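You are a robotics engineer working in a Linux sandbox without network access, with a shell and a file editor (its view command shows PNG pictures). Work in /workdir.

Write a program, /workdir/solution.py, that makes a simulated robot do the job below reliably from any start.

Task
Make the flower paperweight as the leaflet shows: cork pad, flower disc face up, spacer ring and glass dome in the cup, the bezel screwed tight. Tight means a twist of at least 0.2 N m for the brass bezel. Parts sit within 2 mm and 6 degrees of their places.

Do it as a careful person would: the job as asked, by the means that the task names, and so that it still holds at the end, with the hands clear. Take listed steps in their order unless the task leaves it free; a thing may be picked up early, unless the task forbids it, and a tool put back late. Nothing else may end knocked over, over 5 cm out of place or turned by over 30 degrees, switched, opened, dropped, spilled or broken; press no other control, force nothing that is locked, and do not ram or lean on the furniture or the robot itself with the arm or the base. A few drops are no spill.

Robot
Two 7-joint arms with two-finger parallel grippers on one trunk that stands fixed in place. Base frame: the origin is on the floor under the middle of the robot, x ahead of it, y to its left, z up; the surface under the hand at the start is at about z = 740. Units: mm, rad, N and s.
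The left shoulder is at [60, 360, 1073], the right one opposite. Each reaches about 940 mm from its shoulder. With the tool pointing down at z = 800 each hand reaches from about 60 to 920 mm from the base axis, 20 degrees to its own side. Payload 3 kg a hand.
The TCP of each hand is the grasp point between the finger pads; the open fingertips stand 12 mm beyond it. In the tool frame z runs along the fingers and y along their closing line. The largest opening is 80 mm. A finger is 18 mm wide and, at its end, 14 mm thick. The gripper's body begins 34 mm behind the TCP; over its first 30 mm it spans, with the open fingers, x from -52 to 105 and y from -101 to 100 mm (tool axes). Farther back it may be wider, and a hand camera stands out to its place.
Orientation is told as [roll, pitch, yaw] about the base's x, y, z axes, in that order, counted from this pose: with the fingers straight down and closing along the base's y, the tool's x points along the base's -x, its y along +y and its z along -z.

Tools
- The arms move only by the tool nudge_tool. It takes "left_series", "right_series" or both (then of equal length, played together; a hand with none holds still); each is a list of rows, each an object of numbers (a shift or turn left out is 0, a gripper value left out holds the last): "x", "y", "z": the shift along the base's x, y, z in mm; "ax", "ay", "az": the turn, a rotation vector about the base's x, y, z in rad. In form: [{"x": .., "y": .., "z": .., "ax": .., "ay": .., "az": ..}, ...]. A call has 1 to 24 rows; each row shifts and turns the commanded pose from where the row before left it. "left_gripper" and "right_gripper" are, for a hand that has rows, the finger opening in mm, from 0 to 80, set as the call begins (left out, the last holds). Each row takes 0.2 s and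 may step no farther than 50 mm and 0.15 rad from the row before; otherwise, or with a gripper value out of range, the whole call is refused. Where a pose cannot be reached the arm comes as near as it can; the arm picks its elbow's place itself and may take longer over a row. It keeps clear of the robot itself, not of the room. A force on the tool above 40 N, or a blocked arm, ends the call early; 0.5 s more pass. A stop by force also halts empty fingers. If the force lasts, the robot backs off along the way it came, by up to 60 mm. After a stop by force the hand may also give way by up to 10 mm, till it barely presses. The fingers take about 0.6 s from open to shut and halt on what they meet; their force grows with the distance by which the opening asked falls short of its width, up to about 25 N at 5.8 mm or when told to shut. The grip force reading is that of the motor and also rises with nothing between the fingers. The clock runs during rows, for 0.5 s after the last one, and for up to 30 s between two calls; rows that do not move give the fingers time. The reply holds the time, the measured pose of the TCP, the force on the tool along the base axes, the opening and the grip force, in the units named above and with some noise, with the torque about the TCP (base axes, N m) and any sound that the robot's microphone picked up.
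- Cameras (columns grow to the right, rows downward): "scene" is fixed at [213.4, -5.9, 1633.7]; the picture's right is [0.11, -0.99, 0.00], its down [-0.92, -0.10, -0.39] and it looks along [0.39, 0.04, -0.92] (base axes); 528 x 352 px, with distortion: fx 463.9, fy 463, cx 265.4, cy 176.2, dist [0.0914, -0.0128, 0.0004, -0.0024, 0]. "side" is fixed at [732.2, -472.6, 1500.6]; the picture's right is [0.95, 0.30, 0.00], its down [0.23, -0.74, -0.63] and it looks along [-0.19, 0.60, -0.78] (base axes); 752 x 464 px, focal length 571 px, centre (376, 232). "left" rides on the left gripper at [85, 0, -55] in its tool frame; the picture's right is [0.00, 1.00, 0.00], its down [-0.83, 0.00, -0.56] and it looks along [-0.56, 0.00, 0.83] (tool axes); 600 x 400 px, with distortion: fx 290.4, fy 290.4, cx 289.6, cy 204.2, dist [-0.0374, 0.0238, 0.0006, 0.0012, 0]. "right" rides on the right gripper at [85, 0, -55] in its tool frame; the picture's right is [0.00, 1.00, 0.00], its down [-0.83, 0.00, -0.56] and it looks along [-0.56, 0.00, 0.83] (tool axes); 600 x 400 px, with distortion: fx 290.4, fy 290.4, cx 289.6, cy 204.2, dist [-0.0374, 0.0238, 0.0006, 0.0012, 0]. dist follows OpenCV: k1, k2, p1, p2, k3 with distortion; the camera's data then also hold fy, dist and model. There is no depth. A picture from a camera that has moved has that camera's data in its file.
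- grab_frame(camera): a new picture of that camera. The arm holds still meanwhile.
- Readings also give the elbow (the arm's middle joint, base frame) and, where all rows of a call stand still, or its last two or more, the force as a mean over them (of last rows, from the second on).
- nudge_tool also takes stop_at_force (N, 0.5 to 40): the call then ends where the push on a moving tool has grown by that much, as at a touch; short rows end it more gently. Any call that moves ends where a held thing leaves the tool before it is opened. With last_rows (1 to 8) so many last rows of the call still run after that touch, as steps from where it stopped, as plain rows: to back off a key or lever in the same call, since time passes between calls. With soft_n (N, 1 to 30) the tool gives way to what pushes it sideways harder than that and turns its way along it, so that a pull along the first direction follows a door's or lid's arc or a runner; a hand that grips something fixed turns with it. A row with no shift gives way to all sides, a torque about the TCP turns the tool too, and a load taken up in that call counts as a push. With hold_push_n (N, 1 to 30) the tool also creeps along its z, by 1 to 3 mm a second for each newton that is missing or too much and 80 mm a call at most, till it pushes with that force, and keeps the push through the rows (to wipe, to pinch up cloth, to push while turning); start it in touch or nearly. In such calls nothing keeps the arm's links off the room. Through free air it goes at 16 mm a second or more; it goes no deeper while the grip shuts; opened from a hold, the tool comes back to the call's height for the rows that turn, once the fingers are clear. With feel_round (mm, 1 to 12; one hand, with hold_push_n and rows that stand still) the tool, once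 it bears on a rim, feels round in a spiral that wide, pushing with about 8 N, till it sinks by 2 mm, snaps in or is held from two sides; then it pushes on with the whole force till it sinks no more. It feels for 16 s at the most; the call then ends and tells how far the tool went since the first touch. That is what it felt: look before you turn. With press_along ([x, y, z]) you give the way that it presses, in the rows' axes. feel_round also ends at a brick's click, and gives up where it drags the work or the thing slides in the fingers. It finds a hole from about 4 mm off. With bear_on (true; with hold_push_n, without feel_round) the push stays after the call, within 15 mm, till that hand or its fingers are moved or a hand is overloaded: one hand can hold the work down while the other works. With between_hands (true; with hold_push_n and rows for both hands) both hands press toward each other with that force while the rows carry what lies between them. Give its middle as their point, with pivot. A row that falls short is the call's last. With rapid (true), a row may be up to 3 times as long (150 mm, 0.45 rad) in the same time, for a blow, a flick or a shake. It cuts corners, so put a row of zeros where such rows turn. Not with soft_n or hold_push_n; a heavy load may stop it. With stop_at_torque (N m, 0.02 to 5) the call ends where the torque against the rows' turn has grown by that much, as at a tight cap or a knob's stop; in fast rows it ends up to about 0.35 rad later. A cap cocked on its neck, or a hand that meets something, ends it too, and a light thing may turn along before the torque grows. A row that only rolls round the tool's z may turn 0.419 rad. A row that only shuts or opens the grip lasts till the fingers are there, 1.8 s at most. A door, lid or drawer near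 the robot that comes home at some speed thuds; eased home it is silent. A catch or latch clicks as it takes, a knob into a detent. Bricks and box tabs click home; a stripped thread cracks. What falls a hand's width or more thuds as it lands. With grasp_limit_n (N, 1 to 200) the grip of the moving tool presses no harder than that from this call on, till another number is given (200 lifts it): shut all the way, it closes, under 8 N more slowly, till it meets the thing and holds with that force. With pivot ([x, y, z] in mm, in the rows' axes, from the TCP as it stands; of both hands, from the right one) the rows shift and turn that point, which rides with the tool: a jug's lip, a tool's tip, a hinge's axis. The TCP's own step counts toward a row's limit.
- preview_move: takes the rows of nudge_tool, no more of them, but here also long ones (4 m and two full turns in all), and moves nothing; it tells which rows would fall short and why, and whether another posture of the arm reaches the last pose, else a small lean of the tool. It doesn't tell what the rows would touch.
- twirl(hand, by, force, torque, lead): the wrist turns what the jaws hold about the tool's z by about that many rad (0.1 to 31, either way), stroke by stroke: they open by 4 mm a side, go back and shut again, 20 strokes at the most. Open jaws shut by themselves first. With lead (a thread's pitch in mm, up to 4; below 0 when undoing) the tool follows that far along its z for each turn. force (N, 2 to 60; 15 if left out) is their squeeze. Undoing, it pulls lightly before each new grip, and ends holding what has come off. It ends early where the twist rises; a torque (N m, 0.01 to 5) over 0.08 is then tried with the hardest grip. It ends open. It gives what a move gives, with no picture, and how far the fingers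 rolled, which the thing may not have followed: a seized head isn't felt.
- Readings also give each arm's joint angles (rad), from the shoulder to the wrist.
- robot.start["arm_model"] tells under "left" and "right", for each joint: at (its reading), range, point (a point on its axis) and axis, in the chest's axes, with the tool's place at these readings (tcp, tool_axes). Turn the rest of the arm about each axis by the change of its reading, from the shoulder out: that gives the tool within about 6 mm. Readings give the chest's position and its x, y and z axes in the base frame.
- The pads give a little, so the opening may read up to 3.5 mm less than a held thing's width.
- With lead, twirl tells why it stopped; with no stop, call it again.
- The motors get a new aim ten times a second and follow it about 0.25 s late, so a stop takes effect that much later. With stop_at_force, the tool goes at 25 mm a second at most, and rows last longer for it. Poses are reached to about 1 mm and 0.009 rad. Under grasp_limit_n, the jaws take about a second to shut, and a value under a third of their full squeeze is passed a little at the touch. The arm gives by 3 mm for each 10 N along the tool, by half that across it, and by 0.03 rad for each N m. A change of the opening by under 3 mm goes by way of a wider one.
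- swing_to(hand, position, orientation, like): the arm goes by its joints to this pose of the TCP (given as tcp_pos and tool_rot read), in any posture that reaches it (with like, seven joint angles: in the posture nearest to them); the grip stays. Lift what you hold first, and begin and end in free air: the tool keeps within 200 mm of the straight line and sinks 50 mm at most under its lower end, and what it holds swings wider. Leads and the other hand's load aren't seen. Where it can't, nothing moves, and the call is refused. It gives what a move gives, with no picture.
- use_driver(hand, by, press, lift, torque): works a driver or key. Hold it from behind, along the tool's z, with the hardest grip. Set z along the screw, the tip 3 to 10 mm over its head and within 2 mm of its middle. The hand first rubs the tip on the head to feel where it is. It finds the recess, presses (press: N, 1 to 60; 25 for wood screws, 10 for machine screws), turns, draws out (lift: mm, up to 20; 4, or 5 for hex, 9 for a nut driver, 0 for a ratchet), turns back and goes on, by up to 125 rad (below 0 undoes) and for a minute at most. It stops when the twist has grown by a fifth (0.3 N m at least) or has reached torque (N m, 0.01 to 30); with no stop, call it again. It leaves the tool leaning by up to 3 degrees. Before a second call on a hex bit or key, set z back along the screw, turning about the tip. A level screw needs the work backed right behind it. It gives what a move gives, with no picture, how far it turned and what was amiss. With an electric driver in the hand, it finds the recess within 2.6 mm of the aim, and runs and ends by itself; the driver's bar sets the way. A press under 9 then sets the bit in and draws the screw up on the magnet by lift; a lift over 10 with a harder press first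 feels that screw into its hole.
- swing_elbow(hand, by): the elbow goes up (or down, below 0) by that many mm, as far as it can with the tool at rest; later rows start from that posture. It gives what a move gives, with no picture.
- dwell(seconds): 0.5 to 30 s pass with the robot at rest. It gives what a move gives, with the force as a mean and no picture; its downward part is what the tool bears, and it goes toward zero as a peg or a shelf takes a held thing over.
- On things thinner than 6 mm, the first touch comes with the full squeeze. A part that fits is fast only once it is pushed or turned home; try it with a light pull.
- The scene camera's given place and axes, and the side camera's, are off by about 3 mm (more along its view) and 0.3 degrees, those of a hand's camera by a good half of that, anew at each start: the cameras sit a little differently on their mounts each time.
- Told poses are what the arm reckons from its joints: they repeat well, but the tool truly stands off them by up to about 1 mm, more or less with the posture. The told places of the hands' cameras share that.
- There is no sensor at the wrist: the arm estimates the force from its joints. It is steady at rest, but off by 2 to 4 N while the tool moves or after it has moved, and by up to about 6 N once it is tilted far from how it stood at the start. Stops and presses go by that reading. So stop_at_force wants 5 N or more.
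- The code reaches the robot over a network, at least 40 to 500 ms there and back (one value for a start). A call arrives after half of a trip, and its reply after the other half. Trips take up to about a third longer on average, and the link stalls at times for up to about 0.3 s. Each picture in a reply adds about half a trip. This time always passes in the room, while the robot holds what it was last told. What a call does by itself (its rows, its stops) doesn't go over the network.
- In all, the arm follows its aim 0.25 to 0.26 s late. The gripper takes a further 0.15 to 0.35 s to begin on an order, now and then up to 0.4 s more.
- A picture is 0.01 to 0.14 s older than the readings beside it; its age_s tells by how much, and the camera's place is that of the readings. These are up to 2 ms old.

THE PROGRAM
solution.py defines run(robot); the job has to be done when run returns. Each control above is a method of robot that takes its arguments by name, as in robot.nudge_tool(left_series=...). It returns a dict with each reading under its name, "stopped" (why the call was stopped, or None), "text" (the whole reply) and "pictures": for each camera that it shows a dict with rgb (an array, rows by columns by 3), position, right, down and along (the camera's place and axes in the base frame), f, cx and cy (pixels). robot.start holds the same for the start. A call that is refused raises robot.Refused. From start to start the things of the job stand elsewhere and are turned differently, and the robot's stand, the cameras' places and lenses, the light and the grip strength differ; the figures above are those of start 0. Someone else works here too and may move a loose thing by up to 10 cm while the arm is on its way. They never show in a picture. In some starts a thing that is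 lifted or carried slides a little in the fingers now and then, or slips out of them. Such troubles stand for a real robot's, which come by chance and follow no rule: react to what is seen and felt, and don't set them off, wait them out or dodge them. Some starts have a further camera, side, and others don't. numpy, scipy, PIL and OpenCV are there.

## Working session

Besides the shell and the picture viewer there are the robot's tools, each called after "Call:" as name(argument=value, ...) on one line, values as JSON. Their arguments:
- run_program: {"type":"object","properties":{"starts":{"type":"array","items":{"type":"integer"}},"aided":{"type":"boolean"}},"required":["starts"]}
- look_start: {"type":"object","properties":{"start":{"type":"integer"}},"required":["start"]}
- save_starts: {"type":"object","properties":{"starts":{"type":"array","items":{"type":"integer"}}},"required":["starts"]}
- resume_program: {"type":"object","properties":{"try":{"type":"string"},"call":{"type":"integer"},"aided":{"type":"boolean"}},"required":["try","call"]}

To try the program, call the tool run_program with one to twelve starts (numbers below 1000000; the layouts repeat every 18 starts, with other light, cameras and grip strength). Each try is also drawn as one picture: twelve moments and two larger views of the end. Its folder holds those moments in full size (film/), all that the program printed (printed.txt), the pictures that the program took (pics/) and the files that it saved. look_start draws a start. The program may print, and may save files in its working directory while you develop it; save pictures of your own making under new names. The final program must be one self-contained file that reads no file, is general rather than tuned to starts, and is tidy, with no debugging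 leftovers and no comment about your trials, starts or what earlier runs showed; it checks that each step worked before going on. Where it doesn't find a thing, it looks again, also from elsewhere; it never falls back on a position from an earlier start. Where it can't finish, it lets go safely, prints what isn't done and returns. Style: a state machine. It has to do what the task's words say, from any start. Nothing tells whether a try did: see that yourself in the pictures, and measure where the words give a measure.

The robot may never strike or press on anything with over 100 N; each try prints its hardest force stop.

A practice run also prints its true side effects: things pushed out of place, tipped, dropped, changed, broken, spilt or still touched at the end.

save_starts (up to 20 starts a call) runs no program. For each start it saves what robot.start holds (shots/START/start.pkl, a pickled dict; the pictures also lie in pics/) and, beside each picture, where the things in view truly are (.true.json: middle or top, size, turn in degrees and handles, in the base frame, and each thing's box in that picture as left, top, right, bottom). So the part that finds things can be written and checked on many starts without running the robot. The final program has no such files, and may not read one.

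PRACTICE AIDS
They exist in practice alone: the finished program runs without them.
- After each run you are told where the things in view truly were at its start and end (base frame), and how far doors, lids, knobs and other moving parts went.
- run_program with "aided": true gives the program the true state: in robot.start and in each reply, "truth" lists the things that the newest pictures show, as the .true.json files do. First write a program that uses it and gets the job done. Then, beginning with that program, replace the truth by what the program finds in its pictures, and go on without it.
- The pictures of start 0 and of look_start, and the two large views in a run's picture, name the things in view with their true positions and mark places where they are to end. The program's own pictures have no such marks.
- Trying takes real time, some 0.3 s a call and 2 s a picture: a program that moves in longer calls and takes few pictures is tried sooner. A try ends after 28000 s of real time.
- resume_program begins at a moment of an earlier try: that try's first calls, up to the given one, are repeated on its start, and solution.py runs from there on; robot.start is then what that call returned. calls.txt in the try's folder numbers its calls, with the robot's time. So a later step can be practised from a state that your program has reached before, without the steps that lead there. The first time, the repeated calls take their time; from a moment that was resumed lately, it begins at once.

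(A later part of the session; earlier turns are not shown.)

```bash
cd /workdir && ls -la . src && cat src/a_head.py src/c_vis0.py src/d_hand.py
```

```text
.:
total 116
drwxr-xr-x  7 agent agent  4096 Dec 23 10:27 .
drwxr-xr-x 22 root  root   4096 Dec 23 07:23 ..
-rw-r--r--  1 agent agent  9317 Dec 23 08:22 core.py
-rw-r--r--  1 agent agent   495 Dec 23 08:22 crop.py
-rw-r--r--  1 agent agent  1226 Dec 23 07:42 dev.py
-rw-r--r--  1 agent agent  1610 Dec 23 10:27 exp.py
-rw-r--r--  1 agent agent   519 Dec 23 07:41 m.py
-rw-r--r--  1 agent agent   336 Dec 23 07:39 mont.py
drwxr-xr-x  2 agent agent  4096 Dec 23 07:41 pics
-rw-r--r--  1 agent agent   513 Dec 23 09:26 pre.py
drwxr-xr-x 22 agent agent  4096 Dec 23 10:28 runs
drwxr-xr-x 20 agent agent  4096 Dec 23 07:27 shots
-rw-r--r--  1 agent agent 14215 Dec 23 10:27 solution.py
drwxr-xr-x  2 agent agent  4096 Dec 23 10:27 src
drwxr-xr-x  3 agent agent  4096 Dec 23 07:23 start0
-rw-r--r--  1 agent agent   489 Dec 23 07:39 summ.py
-rw-r--r--  1 agent agent 19884 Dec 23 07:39 summ.txt
-rw-r--r--  1 agent agent   855 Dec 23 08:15 t1.py
-rw-r--r--  1 agent agent  1408 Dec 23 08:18 t2.py
-rw-r--r--  1 agent agent  2125 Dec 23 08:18 t3.py

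src:
total 28
drwxr-xr-x 2 agent agent 4096 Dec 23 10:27 .
drwxr-xr-x 7 agent agent 4096 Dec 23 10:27 ..
-rw-r--r-- 1 agent agent  686 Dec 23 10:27 a_head.py
-rw-r--r-- 1 agent agent 6296 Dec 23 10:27 c_vis0.py
-rw-r--r-- 1 agent agent 5623 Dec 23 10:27 d_hand.py
"""Assemble the flower paperweight: cork pad, flower disc, spacer ring, glass dome, bezel.

Parts are found with the hand cameras and gripped with the very ends of the fingers, so that
they can be set into the cup's mouth. The bezel is turned by fingertips that press on its top:
the push pins the loose base to the table, and the fingers slip before anything is strained.
Units are mm, rad and N; places are in the robot's base frame.
"""
from dataclasses import dataclass

import cv2
import numpy as np
from scipy.spatial.transform import Rotation as Rot

UP = np.array([0.0, 0.0, 1.0])
TIP = 12.0  # the fingertips stand this far beyond the TCP
FINGER = 9.0  # half a finger's width


class View:
    def __init__(self, pic, shift=0.0):
        self.rgb = np.asarray(pic["rgb"], np.float32)
        self.pos = np.array(pic["position"], float) + shift
        self.axes = np.array([pic["right"], pic["down"], pic["along"]], float)
        self.f = np.array([pic["f"], pic.get("fy", pic["f"])], float)
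        self.c = np.array([pic["cx"], pic["cy"]], float)
        self.dist = np.array(pic.get("dist", np.zeros(5)), float)

    def project(self, points):
        d = (np.asarray(points, float) - self.pos) @ self.axes.T
        z = np.maximum(d[..., 2], 1.0)
        x, y = np.clip(d[..., 0] / z, -2, 2), np.clip(d[..., 1] / z, -2, 2)
        k1, k2, p1, p2, k3 = self.dist
        r2 = x * x + y * y
        g = 1 + r2 * (k1 + r2 * (k2 + r2 * k3))
        u = x * g + 2 * p1 * x * y + p2 * (r2 + 2 * x * x)
        v = y * g + p1 * (r2 + 2 * y * y) + 2 * p2 * x * y
        return np.stack([u, v], -1) * self.f + self.c

    def inside(self, uv, margin=2):
        h, w = self.rgb.shape[:2]
        return (uv[..., 0] > margin) & (uv[..., 0] < w - 1 - margin) & (uv[..., 1] > margin) & (uv[..., 1] < h - 1 - margin)

    def edge_field(self):
        if not hasattr(self, "field"):
            self.field = edge_field(self.rgb)
        return self.field

    def sample(self, uv):
        uv = np.asarray(uv, np.float32)
        return cv2.remap(self.rgb, uv[..., 0], uv[..., 1], cv2.INTER_CUBIC, borderMode=cv2.BORDER_REPLICATE)


def outline(view, centre, edges, normal=UP, n=96):
    """Points and tangents of the circles (radius, height, part) that the camera sees of a round thing."""
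    to_cam = view.pos - centre
    a = to_cam - normal * (to_cam @ normal)
    a /= np.linalg.norm(a)
    b = np.cross(normal, a)
    t = (np.arange(n) + 0.5) * 2 * np.pi / n
    radial = np.outer(np.cos(t), a) + np.outer(np.sin(t), b)
    points, tangents, which = [], [], []
    for k, (radius, height, part) in enumerate(edges):
        facing = radial @ to_cam - radius
        keep = {"all": np.ones(n, bool), "far": facing < 0, "near": facing > 0}[part]
        points.append(radius * radial[keep] + height * normal)
        tangents.append(np.cross(normal, radial[keep]))
        which.append(np.full(keep.sum(), k))
    return np.vstack(points), np.vstack(tangents), np.concatenate(which)


def edge_profiles(view, points, tangents, reach):
    uv = view.project(points)
    along = view.project(points + 0.1 * tangents) - uv
    along /= np.linalg.norm(along, axis=1, keepdims=True) + 1e-9
    across = along[:, ::-1] * [1, -1]
    steps = np.arange(-reach - 0.75, reach + 0.76, 0.25)
    grid = uv[:, None] + steps[None, :, None] * across[:, None]
    colour = sum(view.sample(grid + s * along[:, None]) for s in (-1.2, 0, 1.2)) / 3
    slope = np.linalg.norm(colour[:, 6:] - colour[:, :-6], axis=2)
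    return uv, across, steps[3:-3], slope


def fit_round(view, centre, edges, free_z=True, tilt=False, normal=UP, reaches=(5, 3, 2, 1.5, 1.5)):
    centre, normal = np.array(centre, float), np.array(normal, float)
    for reach in reaches:
        offsets, tangents, which = outline(view, centre, edges, normal)
        uv, across, steps, slope = edge_profiles(view, centre + offsets, tangents, reach)
        k = np.argmax(slope * np.exp(-0.5 * (steps / reach) ** 2), 1)
        good = (k > 0) & (k < len(steps) - 1) & view.inside(uv)
        k = np.clip(k, 1, len(steps) - 2)
        rows = np.arange(len(k))
        for _ in range(3):
            k = np.clip(k + np.sign(slope[rows, k + 1] - slope[rows, k - 1]).astype(int) * (np.maximum(slope[rows, k + 1], slope[rows, k - 1]) > slope[rows, k]), 1, len(steps) - 2)
        lo, mid, hi = slope[rows, k - 1], slope[rows, k], slope[rows, k + 1]
        good &= (mid >= lo) & (mid >= hi) & (mid > 6)
        found = steps[k] + 0.125 * (lo - hi) / np.minimum(lo - 2 * mid + hi, -1e-3)
        found = np.where(good, found, 0)
        moves = [np.eye(3)[i] + 0 * offsets for i in range(3 if free_z else 2)]
        if tilt:
            moves += [np.cross(np.eye(3)[i], offsets) / 20 for i in range(2)]
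        jac = np.stack([((view.project(centre + offsets + 0.05 * m) - uv) * across).sum(1) / 0.05 for m in moves], 1)
        base = good * np.minimum(mid / 30, 1)
        step, weight = np.zeros(len(moves)), base
        for scale in np.linspace(reach, max(reach / 4, 0.4), 6):
            step = np.linalg.solve(jac.T @ (jac * weight[:, None]) + 1e-2 * np.eye(len(moves)), jac.T @ (weight * found))
            miss = found - jac @ step
            weight = base / (1 + (miss / scale) ** 2) ** 2
        centre[:3 if free_z else 2] += step[:3 if free_z else 2]
        if tilt:
            normal = Rot.from_rotvec([step[-2] / 20, step[-1] / 20, 0]).apply(normal)
    hit = good & (np.abs(miss) < 0.7)
    return dict(centre=centre, normal=normal, share=hit.mean(), miss=miss, good=good, which=which, uv=uv, across=across, found=found, mid=mid)


def search_round(view, guess, edges, span=7.0, heights=(0.0,)):
    """The place within span of the guess where the picture's edges agree best with the outline."""
    offsets, tangents, _ = outline(view, guess, edges, n=64)
    uv = view.project(guess + offsets)
    along = view.project(guess + offsets + 0.1 * tangents) - uv
    twice = 2 * np.arctan2(along[:, 1], along[:, 0])
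    grid = np.arange(-span, span + 0.01, 0.5)
    places = guess + np.stack(np.meshgrid(grid, grid, heights), -1).reshape(-1, 3)
    uv = view.project(places[:, None] + offsets).astype(np.float32)
    field = cv2.remap(view.edge_field(), uv[..., 0], uv[..., 1], cv2.INTER_LINEAR)
    score = -(field[..., 0] * np.cos(twice) + field[..., 1] * np.sin(twice)).mean(1)
    return places[np.argmax(score)]


def edge_field(rgb, floor=6.0):
    smooth = cv2.GaussianBlur(rgb, (0, 0), 0.8)
    gx, gy = cv2.Sobel(smooth, -1, 1, 0) / 8, cv2.Sobel(smooth, -1, 0, 1) / 8
    xx, yy, xy = (gx * gx).sum(2), (gy * gy).sum(2), (gx * gy).sum(2)
    energy = xx + yy
    return np.dstack([xx - yy, 2 * xy]) / (energy + floor * np.sqrt(energy) + floor)[..., None]


def locate(view, guess, edges, span=7.0, free_z=True, heights=(0.0,), **options):
    start = search_round(view, np.array(guess, float), edges, span, heights)
    return fit_round(view, start, edges, free_z, reaches=(3, 2, 1.5, 1.5), **options)




# ---------------------------------------------------------------- the arms


class Stopped(Exception):
    """A move ended early or fell short."""


def attitude(yaw, lean=0.0):
    """The tool's turn from straight down; with lean the fingers point away from the camera's side."""
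    return Rot.from_euler("xyz", [0.0, -lean, yaw])


def wrap(angle):
    return (angle + np.pi) % (2 * np.pi) - np.pi


def at_height(point, z):
    return np.array([point[0], point[1], z], float)


class Hand:
    """One arm, steered by the point between its fingertips, a yaw and a lean."""

    STILL = {"x": 0.0}

    def __init__(self, robot, side):
        self.robot, self.side = robot, side
        self.sign = 1.0 if side == "left" else -1.0
        joint = robot.start["arm_model"][side]["point"][0]
        self.shoulder = np.add(robot.start["chest position"], joint)
        self.mount = np.zeros(3)  # how far the camera sits from its told place, in the tool's axes
        self.calibrated = False
        self.yaw = 0.0
        self.read(robot.start)
        self.resync()

    def read(self, reply):
        def reading(name):
            return np.array(reply[f"{self.side}_{name}"], float)

        self.rot = Rot.from_euler("xyz", reading("tool_rot"))
        self.tip = reading("tcp_pos") - TIP * self.rot.apply(UP)
        self.force, self.twist = reading("ft_force"), reading("ft_torque")[2]
        self.width = float(reading("width"))
        self.stopped = reply.get("stopped")

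    def resync(self):
        _, pitch, yaw = self.rot.as_euler("xyz")
        self.aim, self.aim_rot = self.tip.copy(), self.rot
        self.yaw, self.lean = self.yaw + wrap(yaw - self.yaw), -pitch

    def bearing(self, point):
        return np.arctan2(point[1] - self.shoulder[1], point[0] - self.shoulder[0])

    def stretch(self, tip, yaw, lean):
        """The distance from the shoulder to the wrist; the arm is straight at 719."""
        axis = np.array([-np.sin(lean) * np.cos(yaw), -np.sin(lean) * np.sin(yaw), np.cos(lean)])
        gap = self.shoulder - (tip + 219.0 * axis)
        return np.hypot(np.linalg.norm(np.cross(gap, axis)) - 88.0, gap @ axis)

    def can_turn(self, tip, yaw):
        return -3.4 <= self.sign * (yaw - self.bearing(tip)) <= 1.6

    def rows_to(self, tip, yaw=None, lean=None, step=40.0):
        start = np.r_[self.aim, self.yaw, self.lean]
        end = np.r_[tip, self.yaw if yaw is None else yaw, self.lean if lean is None else lean]
        change = end - start
        count = int(max(1, np.ceil(np.linalg.norm(change[:3]) / step), np.ceil(np.linalg.norm(change[3:]) / 0.13)))
        rows = []
        for k in range(1, count + 1):
            pose = start + change * k / count
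            rot = attitude(*pose[3:])
            shift = pose[:3] - self.aim + TIP * (rot.apply(UP) - self.aim_rot.apply(UP))
            turn = (rot * self.aim_rot.inv()).as_rotvec()
            rows.append(dict(zip(("x", "y", "z", "ax", "ay", "az"), map(float, np.r_[shift, turn]))))
            self.aim, self.aim_rot = pose[:3], rot
        self.yaw, self.lean = end[3:]
        return rows

    def send(self, rows, opening=None, **options):
        if opening is not None:
            options[f"{self.side}_gripper"] = float(opening)
        for k in range(0, len(rows), 24):
            self.read(self.robot.nudge_tool(**{f"{self.side}_series": rows[k:k + 24]}, **options))
            if self.stopped:
                self.resync()
                raise Stopped(self.stopped)

    def move(self, tip, yaw=None, lean=None, step=40.0, still=1, **options):
        """Go through free air, and make sure of having arrived."""
        for _ in range(2):
            self.send(self.rows_to(tip, yaw, lean, step) + [self.STILL] * still, **options)
            if np.linalg.norm(self.tip - tip) < 3.0 and (self.rot * self.aim_rot.inv()).magnitude() < 0.04:
                return
            yaw, lean = self.yaw, self.lean
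            self.resync()
        raise Stopped(f"the {self.side} hand fell short")

    def grip(self, opening, **options):
        self.send([self.STILL], opening, **options)

    def settle(self, tip, within, tries=5):
        """Hop onto a place till the reading agrees; the joints don't follow very small steps."""
        aim = np.array(tip, float)
        for _ in range(tries):
            hop = self.rows_to(aim + 4 * UP) + [self.STILL] + self.rows_to(aim, step=2.0)
            self.send(hop + [self.STILL] * 2)
            error = self.tip - tip
            if (np.abs(error) <= within).all():
                return
            aim -= 0.7 * np.clip(error, -1.5, 1.5)

    def touch(self, depth, step=1.0):
        """Go down by depth at the most; true if something was met on the way."""
        line = self.aim.copy(), self.aim_rot, self.yaw, self.lean
        try:
            self.send(self.rows_to(self.aim - depth * UP, step=step), stop_at_force=5.0)
        except Stopped as stop:
            if "as much as was asked" not in str(stop):
                raise
            self.aim, self.aim_rot, self.yaw, self.lean = at_height(line[0], self.tip[2]), *line[1:]
            return True
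        return False

    def feel_height(self, depth):
        """The height of what lies under the fingertips, or None."""
        if not self.touch(depth):
            return None
        self.send(self.rows_to(self.aim - 1.2 * UP) + [self.STILL] * 2)
        return self.tip[2] - FINGER * abs(np.sin(self.lean))

    def look(self):
        picture = self.robot.grab_frame(camera=self.side)["pictures"][self.side]
        return View(picture, self.rot.apply(self.mount))
```

```bash
cd /workdir && cat dev.py m.py crop.py && cat summ.txt | head -150 && cat solution.py | tail -80
```

```text
import numpy as np,cv2,json
def load(f):
    d=json.load(open(f[:-4]+'.json' if f.endswith('.png') else f+'.json'))
    d={k:(np.array(v,float) if isinstance(v,list) else v) for k,v in d.items()}
    d['rgb']=cv2.imread(f if f.endswith('.png') else f+'.png')[:,:,::-1].copy()
    return d
def project(c,P):
    d=np.asarray(P,float)-c['position']
    z=d@c['along']; x=d@c['right']/z; y=d@c['down']/z
    if 'dist' in c:
        k1,k2,p1,p2,k3=c['dist']; r2=x*x+y*y; g=1+r2*(k1+r2*(k2+r2*k3))
        x,y=x*g+2*p1*x*y+p2*(r2+2*x*x), y*g+p1*(r2+2*y*y)+2*p2*x*y
    return np.stack([c['f']*x+c['cx'],c.get('fy',c['f'])*y+c['cy']],-1)
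def ortho(c,ctr,z,half,res):
    n=int(2*half/res); a=(np.arange(n)-n/2+.5)*res
    X,Y=np.meshgrid(ctr[0]-a,ctr[1]-a,indexing='ij')
    uv=project(c,np.stack([X,Y,np.full_like(X,z)],-1)).astype(np.float32)
    return cv2.remap(c['rgb'],uv[...,0],uv[...,1],cv2.INTER_CUBIC)
def grid(im,res,step=5):
    im=im.copy(); n=im.shape[0]
    for k in range(-20,21):
        p=int(n/2+k*step/res)
        if 0<=p<n:
            cv2.line(im,(p,n//2-5),(p,n//2+5),(255,0,0),1);cv2.line(im,(n//2-5,p),(n//2+5,p),(255,0,0),1)
    return im
def save(f,im): cv2.imwrite(f,np.ascontiguousarray(im[:,:,::-1]))
import sys,cv2,numpy as np
# usage: m.py out cols scale rot files...
out,cols,sc,rot=sys.argv[1],int(sys.argv[2]),float(sys.argv[3]),int(sys.argv[4])
ims=[]
for f in sys.argv[5:]:
    i=cv2.imread(f)
    if rot: i=i[::-1,::-1].copy()
    i=cv2.resize(i,(int(600*sc),int(400*sc)),interpolation=cv2.INTER_CUBIC)
    cv2.putText(i,f.split('/')[-1][:-4],(5,15),0,.5,(0,0,255),1); ims.append(i)
while len(ims)%cols: ims.append(ims[0]*0)
cv2.imwrite(out,np.vstack([np.hstack(ims[k:k+cols]) for k in range(0,len(ims),cols)]))
import sys,cv2,numpy as np
# crop.py out cols files... : centre crop near fingertips, turned upright
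out,cols=sys.argv[1],int(sys.argv[2]); ims=[]
for f in sys.argv[3:]:
    i=cv2.imread(f)[::-1,::-1][30:250,170:450]
    i=cv2.resize(i,None,fx=1.4,fy=1.4,interpolation=cv2.INTER_CUBIC)
    cv2.putText(i,f.split('/')[-1][:-4],(5,15),0,.5,(0,0,255),1); ims.append(i)
while len(ims)%cols: ims.append(ims[0]*0)
cv2.imwrite(out,np.vstack([np.hstack(ims[k:k+cols]) for k in range(0,len(ims),cols)]))
== 0 ['scene', 'right', 'left', 'side'] [630.0, 215.1, 1069.2] [0.0, 0.0, 0.0] [537.6, -247.7, 1034.2] [0.0, 0.002, 0.0] [0.0, 0.1, 1072.9]
    marble base [630.0, -59.0, 757.0] [120.0, 60.0, 35.0] -133.0 0 [740.0, 775.0]
    cork pad [607.0, 180.0, 754.0] [44.0, 44.0, 5.0] -107.0 0 [752.0, 757.0]
    flower disc [535.0, 202.0, 753.0] [44.0, 44.0, 2.0] -107.0 0 [752.0, 754.0]
    spacer ring [679.0, 157.0, 753.0] [44.0, 44.0, 3.0] -107.0 0 [752.0, 755.0]
    glass dome [672.0, -184.0, 755.0] [44.0, 44.0, 30.0] -8.0 0 [740.0, 770.0]
    brass bezel [529.0, -207.0, 746.0] [59.0, 59.0, 12.0] -144.0 0 [740.0, 751.0]
    letter t block [630.0, -320.0, 752.0] [20.0, 30.0, 23.0] -93.0 0 [740.0, 763.0]
    letter n block [560.0, -385.0, 752.0] [22.0, 30.0, 23.0] -92.0 0 [740.0, 763.0]
    disc rest [607.0, 180.0, 746.0] [32.0, 240.0, 12.0] -107.0 0 [740.0, 752.0]
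    letter h block [635.0, -385.0, 752.0] [21.0, 30.0, 23.0] -86.0 0 [740.0, 763.0]
    fern block [706.0, -355.0, 752.0] [80.0, 32.0, 23.0] -88.0 0 [740.0, 763.0]
    leaflet [844.0, 10.0, 873.0] [420.0, 193.0, 265.0] -90.0 0 [740.0, 1005.0]
    type chase [650.0, -530.0, 747.0] [175.0, 116.0, 15.0] -90.0 0 [740.0, 755.0]
== 1 ['scene', 'right', 'left', 'side'] [534.7, 249.9, 1046.8] [0.0, 0.0, -0.002] [495.2, -204.1, 995.6] [0.0, 0.0, 0.0] [0.0, 0.0, 1073.0]
    marble base [686.0, -65.0, 757.0] [120.0, 60.0, 35.0] 175.0 0 [740.0, 775.0]
    cork pad [660.0, 58.0, 754.0] [44.0, 44.0, 5.0] -111.0 0 [752.0, 757.0]
    flower disc [590.0, 85.0, 753.0] [44.0, 44.0, 2.0] -111.0 0 [752.0, 754.0]
    spacer ring [730.0, 32.0, 753.0] [44.0, 44.0, 3.0] -111.0 0 [752.0, 755.0]
    glass dome [564.0, -88.0, 755.0] [44.0, 44.0, 30.0] 74.0 0 [740.0, 770.0]
    brass bezel [605.0, -230.0, 746.0] [59.0, 59.0, 12.0] 56.0 0 [740.0, 751.0]
    letter t block [680.0, -370.0, 752.0] [20.0, 30.0, 23.0] -93.0 0 [740.0, 763.0]
    letter n block [610.0, -435.0, 752.0] [22.0, 30.0, 23.0] -92.0 0 [740.0, 763.0]
    disc rest [660.0, 58.0, 746.0] [32.0, 240.0, 12.0] -111.0 0 [740.0, 752.0]
    letter h block [685.0, -435.0, 752.0] [21.0, 30.0, 23.0] -86.0 0 [740.0, 763.0]
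    fern block [756.0, -405.0, 752.0] [80.0, 32.0, 23.0] -88.0 0 [740.0, 763.0]
== 2 ['scene', 'right', 'left', 'side'] [497.4, 198.8, 1027.5] [0.0, 0.0, -0.002] [548.3, -186.3, 1018.2] [0.0, 0.0, 0.002] [0.0, -0.2, 1072.9]
    marble base [592.0, 38.0, 757.0] [120.0, 60.0, 35.0] 11.0 0 [740.0, 775.0]
    cork pad [600.0, 159.0, 754.0] [44.0, 44.0, 5.0] -85.0 0 [752.0, 757.0]
    flower disc [525.0, 152.0, 753.0] [44.0, 44.0, 2.0] -85.0 0 [752.0, 754.0]
    spacer ring [675.0, 166.0, 753.0] [44.0, 44.0, 3.0] -85.0 0 [752.0, 755.0]
    glass dome [684.0, -122.0, 755.0] [44.0, 44.0, 30.0] -74.0 0 [740.0, 770.0]
    brass bezel [582.0, -97.0, 746.0] [59.0, 59.0, 12.0] 55.0 0 [740.0, 751.0]
    disc rest [600.0, 159.0, 746.0] [32.0, 240.0, 12.0] -85.0 0 [740.0, 752.0]
    letter t block [630.0, -370.0, 752.0] [20.0, 30.0, 23.0] -93.0 0 [740.0, 763.0]
    letter n block [560.0, -435.0, 752.0] [22.0, 30.0, 23.0] -92.0 0 [740.0, 763.0]
    letter h block [635.0, -435.0, 752.0] [21.0, 30.0, 23.0] -86.0 0 [740.0, 763.0]
    leaflet [844.0, -40.0, 873.0] [420.0, 193.0, 265.0] -90.0 0 [740.0, 1005.0]
    fern block [706.0, -405.0, 752.0] [80.0, 32.0, 23.0] -88.0 0 [740.0, 763.0]
== 3 ['scene', 'right', 'left', 'side'] [559.9, 240.4, 982.6] [0.0, -0.002, 0.0] [650.2, -196.6, 1066.4] [0.0, 0.0, 0.0] [0.1, -0.2, 1073.0]
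    marble base [673.0, 39.0, 757.0] [120.0, 60.0, 35.0] -141.0 0 [740.0, 775.0]
    cork pad [710.0, 194.0, 754.0] [44.0, 44.0, 5.0] -92.0 0 [752.0, 757.0]
    flower disc [635.0, 197.0, 753.0] [44.0, 44.0, 2.0] -92.0 0 [752.0, 754.0]
    spacer ring [785.0, 192.0, 753.0] [44.0, 44.0, 3.0] -92.0 0 [752.0, 755.0]
    glass dome [665.0, -194.0, 755.0] [44.0, 44.0, 30.0] -140.0 0 [740.0, 770.0]
    brass bezel [643.0, -101.0, 746.0] [59.0, 59.0, 12.0] 55.0 0 [740.0, 751.0]
    disc rest [710.0, 194.0, 746.0] [32.0, 240.0, 12.0] -92.0 0 [740.0, 752.0]
    letter t block [730.0, -270.0, 752.0] [20.0, 30.0, 23.0] -93.0 0 [740.0, 763.0]
    letter n block [660.0, -335.0, 752.0] [22.0, 30.0, 23.0] -92.0 0 [740.0, 763.0]
    letter h block [735.0, -335.0, 752.0] [21.0, 30.0, 23.0] -86.0 0 [740.0, 763.0]
    fern block [806.0, -305.0, 752.0] [80.0, 32.0, 23.0] -88.0 0 [740.0, 763.0]
    type chase [750.0, -480.0, 747.0] [175.0, 116.0, 15.0] -90.0 0 [740.0, 755.0]
    leaflet [948.0, 73.0, 873.0] [420.0, 193.0, 265.0] -90.0 0 [740.0, 1005.0]
== 4 ['scene', 'right', 'left', 'side'] [553.8, 197.8, 1047.5] [-0.002, 0.0, 0.0] [492.0, -185.6, 1074.6] [0.0, 0.0, 0.0] [-0.1, 0.0, 1072.8]
    marble base [788.0, -12.0, 757.0] [120.0, 60.0, 35.0] -33.0 0 [740.0, 775.0]
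    cork pad [757.0, 136.0, 754.0] [44.0, 44.0, 5.0] -89.0 0 [752.0, 757.0]
    flower disc [682.0, 134.0, 753.0] [44.0, 44.0, 2.0] -89.0 0 [752.0, 754.0]
    spacer ring [832.0, 137.0, 753.0] [44.0, 44.0, 3.0] -89.0 0 [752.0, 755.0]
    glass dome [801.0, -251.0, 755.0] [44.0, 44.0, 30.0] 62.0 0 [740.0, 770.0]
    brass bezel [687.0, -216.0, 746.0] [59.0, 59.0, 12.0] 35.0 0 [740.0, 751.0]
    disc rest [757.0, 136.0, 746.0] [32.0, 240.0, 12.0] -89.0 0 [740.0, 752.0]
    letter n block [710.0, -385.0, 752.0] [22.0, 30.0, 23.0] -92.0 0 [740.0, 763.0]
== 5 ['scene', 'right', 'left', 'side'] [574.7, 255.8, 1037.4] [-0.002, 0.002, 0.004] [575.9, -273.0, 1013.4] [0.0, 0.0, 0.0] [0.0, -0.1, 1072.9]
    marble base [602.0, 0.0, 757.0] [120.0, 60.0, 35.0] 174.0 0 [740.0, 775.0]
    cork pad [624.0, 156.0, 754.0] [44.0, 44.0, 5.0] -120.0 0 [752.0, 757.0]
    flower disc [559.0, 193.0, 753.0] [44.0, 44.0, 2.0] -120.0 0 [752.0, 754.0]
    spacer ring [690.0, 118.0, 753.0] [44.0, 44.0, 3.0] -120.0 0 [752.0, 755.0]
    glass dome [699.0, -99.0, 755.0] [44.0, 44.0, 30.0] 175.0 0 [740.0, 770.0]
    brass bezel [599.0, -238.0, 746.0] [59.0, 59.0, 12.0] 139.0 0 [740.0, 751.0]
    letter t block [630.0, -320.0, 752.0] [20.0, 30.0, 23.0] -93.0 0 [740.0, 763.0]
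    letter n block [560.0, -385.0, 752.0] [22.0, 30.0, 23.0] -92.0 0 [740.0, 763.0]
    letter h block [635.0, -385.0, 752.0] [21.0, 30.0, 23.0] -86.0 0 [740.0, 763.0]
    fern block [706.0, -355.0, 752.0] [80.0, 32.0, 23.0] -88.0 0 [740.0, 763.0]
    disc rest [624.0, 156.0, 746.0] [32.0, 240.0, 12.0] -120.0 0 [740.0, 752.0]
    type chase [650.0, -530.0, 747.0] [175.0, 116.0, 15.0] -90.0 0 [740.0, 755.0]
    leaflet [844.0, 10.0, 873.0] [420.0, 193.0, 265.0] -90.0 0 [740.0, 1005.0]
== 6 ['scene', 'right', 'left', 'side'] [606.1, 300.0, 1044.9] [0.0, 0.0, 0.0] [644.1, -187.9, 985.3] [0.0, 0.0, -0.002] [0.1, -0.2, 1073.0]
    marble base [640.0, -26.0, 757.0] [120.0, 60.0, 35.0] 53.0 0 [740.0, 775.0]
    cork pad [603.0, 225.0, 754.0] [44.0, 44.0, 5.0] -103.0 0 [752.0, 757.0]
    flower disc [530.0, 243.0, 753.0] [44.0, 44.0, 2.0] -103.0 0 [752.0, 754.0]
    spacer ring [675.0, 208.0, 753.0] [44.0, 44.0, 3.0] -103.0 0 [752.0, 755.0]
    glass dome [527.0, 113.0, 755.0] [44.0, 44.0, 30.0] -100.0 0 [740.0, 770.0]
    brass bezel [514.0, -54.0, 746.0] [59.0, 59.0, 12.0] 132.0 0 [740.0, 751.0]
    letter t block [630.0, -270.0, 752.0] [20.0, 30.0, 23.0] -93.0 0 [740.0, 763.0]
    fern block [706.0, -305.0, 752.0] [80.0, 32.0, 23.0] -88.0 0 [740.0, 763.0]
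    letter h block [635.0, -335.0, 752.0] [21.0, 30.0, 23.0] -86.0 0 [740.0, 763.0]
    letter n block [560.0, -335.0, 752.0] [22.0, 30.0, 23.0] -92.0 0 [740.0, 763.0]
    disc rest [603.0, 225.0, 746.0] [32.0, 240.0, 12.0] -103.0 0 [740.0, 752.0]
    leaflet [847.0, -480.0, 873.0] [420.0, 193.0, 265.0] -90.0 0 [740.0, 1005.0]
    type chase [650.0, -480.0, 747.0] [175.0, 116.0, 15.0] -90.0 0 [740.0, 755.0]
== 7 ['scene', 'right', 'left', 'side'] [557.4, 244.4, 1054.0] [0.0, 0.0, 0.0] [613.0, -195.5, 1021.7] [0.0, 0.0, 0.0] [-0.0, -0.0, 1073.0]
    marble base [607.0, 10.0, 757.0] [120.0, 60.0, 35.0] 32.0 0 [740.0, 775.0]
    cork pad [642.0, 161.0, 754.0] [44.0, 44.0, 5.0] -89.0 0 [752.0, 757.0]
    flower disc [567.0, 160.0, 753.0] [44.0, 44.0, 2.0] -89.0 0 [752.0, 754.0]
    spacer ring [717.0, 162.0, 753.0] [44.0, 44.0, 3.0] -89.0 0 [752.0, 755.0]
    glass dome [723.0, -98.0, 755.0] [44.0, 44.0, 30.0] 12.0 0 [740.0, 770.0]
    brass bezel [694.0, -225.0, 746.0] [59.0, 59.0, 12.0] 153.0 0 [740.0, 751.0]
    letter t block [680.0, -320.0, 752.0] [20.0, 30.0, 23.0] -93.0 0 [740.0, 763.0]
    letter n block [610.0, -385.0, 752.0] [22.0, 30.0, 23.0] -92.0 0 [740.0, 763.0]
    disc rest [642.0, 161.0, 746.0] [32.0, 240.0, 12.0] -89.0 0 [740.0, 752.0]
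    letter h block [685.0, -385.0, 752.0] [21.0, 30.0, 23.0] -86.0 0 [740.0, 763.0]
    fern block [756.0, -355.0, 752.0] [80.0, 32.0, 23.0] -88.0 0 [740.0, 763.0]
    leaflet [894.0, 10.0, 873.0] [420.0, 193.0, 265.0] -90.0 0 [740.0, 1005.0]
    type chase [700.0, -530.0, 747.0] [175.0, 116.0, 15.0] -90.0 0 [740.0, 755.0]
== 8 ['scene', 'right', 'left', 'side'] [484.4, 302.2, 1067.3] [0.0, 0.0, -0.004] [644.0, -173.0, 984.2] [0.0, 0.0, 0.0] [0.0, -0.1, 1073.0]
    marble base [696.0, 112.0, 757.0] [120.0, 60.0, 35.0] -129.0 0 [740.0, 775.0]
    cork pad [716.0, 252.0, 754.0] [44.0, 44.0, 5.0] -76.0 0 [752.0, 757.0]
    flower disc [643.0, 234.0, 753.0] [44.0, 44.0, 2.0] -76.0 0 [752.0, 754.0]
    spacer ring [788.0, 271.0, 753.0] [44.0, 44.0, 3.0] -76.0 0 [752.0, 755.0]
    glass dome [763.0, -44.0, 755.0] [44.0, 44.0, 30.0] 77.0 0 [740.0, 770.0]
    brass bezel [642.0, -18.0, 746.0] [59.0, 59.0, 12.0] -141.0 0 [740.0, 751.0]
    letter t block [730.0, -220.0, 752.0] [20.0, 30.0, 23.0] -93.0 0 [740.0, 763.0]
    letter n block [660.0, -285.0, 752.0] [22.0, 30.0, 23.0] -92.0 0 [740.0, 763.0]
    letter h block [735.0, -285.0, 752.0] [21.0, 30.0, 23.0] -86.0 0 [740.0, 763.0]
    fern block [806.0, -255.0, 752.0] [80.0, 32.0, 23.0] -88.0 0 [740.0, 763.0]
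    type chase [750.0, -430.0, 747.0] [175.0, 116.0, 15.0] -90.0 0 [740.0, 755.0]
    disc rest [716.0, 252.0, 746.0] [32.0, 240.0, 12.0] -76.0 0 [740.0, 752.0]
    leaflet [947.0, 102.0, 873.0] [420.0, 193.0, 265.0] -90.0 0 [740.0, 1005.0]
== 9 ['scene', 'right', 'left', 'side'] [590.1, 320.6, 1051.2] [0.0, 0.0, 0.0] [526.3, -174.1, 1066.9] [0.0, 0.0, 0.0] [0.0, -0.1, 1073.1]
    marble base [633.0, 8.0, 757.0] [120.0, 60.0, 35.0] -133.0 0 [740.0, 775.0]
    cork pad [647.0, 174.0, 754.0] [44.0, 44.0, 5.0] -88.0 0 [752.0, 757.0]
    flower disc [572.0, 171.0, 753.0] [44.0, 44.0, 2.0] -88.0 0 [752.0, 754.0]
    spacer ring [722.0, 176.0, 753.0] [44.0, 44.0, 3.0] -88.0 0 [752.0, 755.0]
    glass dome [748.0, -139.0, 755.0] [44.0, 44.0, 30.0] -77.0 0 [740.0, 770.0]
    brass bezel [579.0, -184.0, 746.0] [59.0, 59.0, 12.0] -72.0 0 [740.0, 751.0]
    disc rest [647.0, 174.0, 746.0] [32.0, 240.0, 12.0] -88.0 0 [740.0, 752.0]
    letter t block [680.0, -320.0, 752.0] [20.0, 30.0, 23.0] -93.0 0 [740.0, 763.0]
    letter n block [610.0, -385.0, 752.0] [22.0, 30.0, 23.0] -92.0 0 [740.0, 763.0]
    letter h block [685.0, -385.0, 752.0] [21.0, 30.0, 23.0] -86.0 0 [740.0, 763.0]
    fern block [756.0, -355.0, 752.0] [80.0, 32.0, 23.0] -88.0 0 [740.0, 763.0]
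== 10 ['scene', 'right', 'left', 'side'] [493.3, 265.4, 1007.8] [0.0, 0.0, 0.0] [526.5, -209.1, 1056.0] [0.0, 0.0, 0.002] [-0.1, -0.0, 1072.9]
    marble base [773.0, -24.0, 757.0] [120.0, 60.0, 35.0] -93.0 0 [740.0, 775.0]
    cork pad [705.0, 193.0, 754.0] [44.0, 44.0, 5.0] -74.0 0 [752.0, 757.0]
    flower disc [633.0, 172.0, 753.0] [44.0, 44.0, 2.0] -74.0 0 [752.0, 754.0]
    spacer ring [777.0, 214.0, 753.0] [44.0, 44.0, 3.0] -74.0 0 [752.0, 755.0]
    glass dome [629.0, 48.0, 755.0] [44.0, 44.0, 30.0] -71.0 0 [740.0, 770.0]
    brass bezel [745.0, -141.0, 746.0] [59.0, 59.0, 12.0] 66.0 0 [740.0, 751.0]
    disc rest [705.0, 193.0, 746.0] [32.0, 240.0, 12.0] -74.0 0 [740.0, 752.0]
    letter n block [660.0, -385.0, 752.0] [22.0, 30.0, 23.0] -92.0 0 [740.0, 763.0]
    letter t block [730.0, -320.0, 752.0] [20.0, 30.0, 23.0] -93.0 0 [740.0, 763.0]
    letter h block [735.0, -385.0, 752.0] [21.0, 30.0, 23.0] -86.0 0 [740.0, 763.0]
    fern block [806.0, -355.0, 752.0] [80.0, 32.0, 23.0] -88.0 0 [740.0, 763.0]
== 11 ['scene', 'right', 'left', 'side'] [486.6, 187.7, 1055.2] [0.0, 0.0, 0.002] [530.1, -259.8, 1059.4] [0.0, 0.002, 0.01] [-0.1, -0.0, 1073.1]
    marble base [718.0, -118.0, 757.0] [120.0, 60.0, 35.0] -144.0 0 [740.0, 775.0]
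    cork pad [712.0, 200.0, 754.0] [44.0, 44.0, 5.0] -76.0 0 [752.0, 757.0]
    flower disc [639.0, 182.0, 753.0] [44.0, 44.0, 2.0] -76.0 0 [752.0, 754.0]
    spacer ring [785.0, 218.0, 753.0] [44.0, 44.0, 3.0] -76.0 0 [752.0, 755.0]
    glass dome [729.0, 13.0, 755.0] [44.0, 44.0, 30.0] -114.0 0 [740.0, 770.0]
    brass bezel [629.0, 77.0, 746.0] [59.0, 59.0, 12.0] 137.0 0 [740.0, 751.0]
    letter n block [660.0, -335.0, 752.0] [22.0, 30.0, 23.0] -92.0 0 [740.0, 763.0]
        for k in range(0, len(rows), 24):
            self.read(self.robot.nudge_tool(**{f"{self.side}_series": rows[k:k + 24]}, **options))
            if self.stopped:
                self.resync()
                raise Stopped(self.stopped)

    def move(self, tip, yaw=None, lean=None, step=40.0, still=1, **options):
        """Go through free air, and make sure of having arrived."""
        for _ in range(2):
            self.send(self.rows_to(tip, yaw, lean, step) + [self.STILL] * still, **options)
            if np.linalg.norm(self.tip - tip) < 3.0 and (self.rot * self.aim_rot.inv()).magnitude() < 0.04:
                return
            yaw, lean = self.yaw, self.lean
            self.resync()
        raise Stopped(f"the {self.side} hand fell short")

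    def grip(self, opening, **options):
        self.send([self.STILL], opening, **options)

    def settle(self, tip, within, tries=5):
        """Hop onto a place till the reading agrees; the joints don't follow very small steps."""
        aim = np.array(tip, float)
        for _ in range(tries):
            hop = self.rows_to(aim + 4 * UP) + [self.STILL] + self.rows_to(aim, step=2.0)
            self.send(hop + [self.STILL] * 2)
            error = self.tip - tip
            if (np.abs(error) <= within).all():
                return
            aim -= 0.7 * np.clip(error, -1.5, 1.5)

    def touch(self, depth, step=1.0):
        """Go down by depth at the most; true if something was met on the way."""
        line = self.aim.copy(), self.aim_rot, self.yaw, self.lean
        try:
            self.send(self.rows_to(self.aim - depth * UP, step=step), stop_at_force=5.0)
        except Stopped as stop:
            if "as much as was asked" not in str(stop):
                raise
            self.aim, self.aim_rot, self.yaw, self.lean = at_height(line[0], self.tip[2]), *line[1:]
            return True
        return False

    def feel_height(self, depth):
        """The height of what lies under the fingertips, or None."""
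        if not self.touch(depth):
            return None
        self.send(self.rows_to(self.aim - 1.2 * UP) + [self.STILL] * 2)
        return self.tip[2] - FINGER * abs(np.sin(self.lean))

    def look(self):
        picture = self.robot.grab_frame(camera=self.side)["pictures"][self.side]
        return View(picture, self.rot.apply(self.mount))

def run(robot):
    import pickle
    H={s:Hand(robot,s) for s in('left','right')}
    truth={t['name']:t for t in robot.start['truth']}
    log=[]
    def snap(h,tag):
        r=robot.grab_frame(camera=h.side)
        for t in r['truth']: truth[t['name']]=t
        log.append(dict(tag=tag,side=h.side,pic=r['pictures'][h.side],tip=h.tip.copy(),rot=h.rot.as_matrix(),width=h.width,truth={t['name']:t for t in r['truth']}))
    for x in (555,680):
        for h in H.values():
            h.move([x,170*h.sign,990],0,0,still=2); snap(h,'survey')
    park=lambda h:h.move([450,450*h.sign,990],0,0)
    for h in H.values(): park(h)
    cur=None
    for name in ('flower disc','cork pad','spacer ring','marble base','glass dome','brass bezel'):
        t=truth[name]; c=at_height(t['centre'],t['foot_top_z'][1]+(35 if name!='glass dome' else 20))
        if name=='marble base': y=np.radians(t['yaw']); c[:2]-=24*np.array([np.cos(y),np.sin(y)])
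        h=H['left'] if name[0] in 'fcsm' else min(H.values(),key=lambda h:h.stretch(c,0,0))
        if cur and cur is not h: cur.move(at_height(cur.aim,900)); park(cur)
        yaw=np.radians(truth['disc rest']['yaw']+90) if name[0] in 'fcs' else h.bearing(c)*.7
        lean=next((l for l in (0,.1,.18,.26) if h.stretch(c,yaw,l)<702),.26)
        if cur is not h: h.move(at_height(c,900),yaw,lean)
        else: h.move(at_height(h.aim,825)); h.move(at_height(c,825),yaw,lean)
        h.move(c,opening=64,still=2); snap(h,name); cur=h
        print(name,h.side,lean,round(h.stretch(c,yaw,lean)),np.round(h.tip-c,1),end='; ')
    pickle.dump(log,open('log.pkl','wb'))
```

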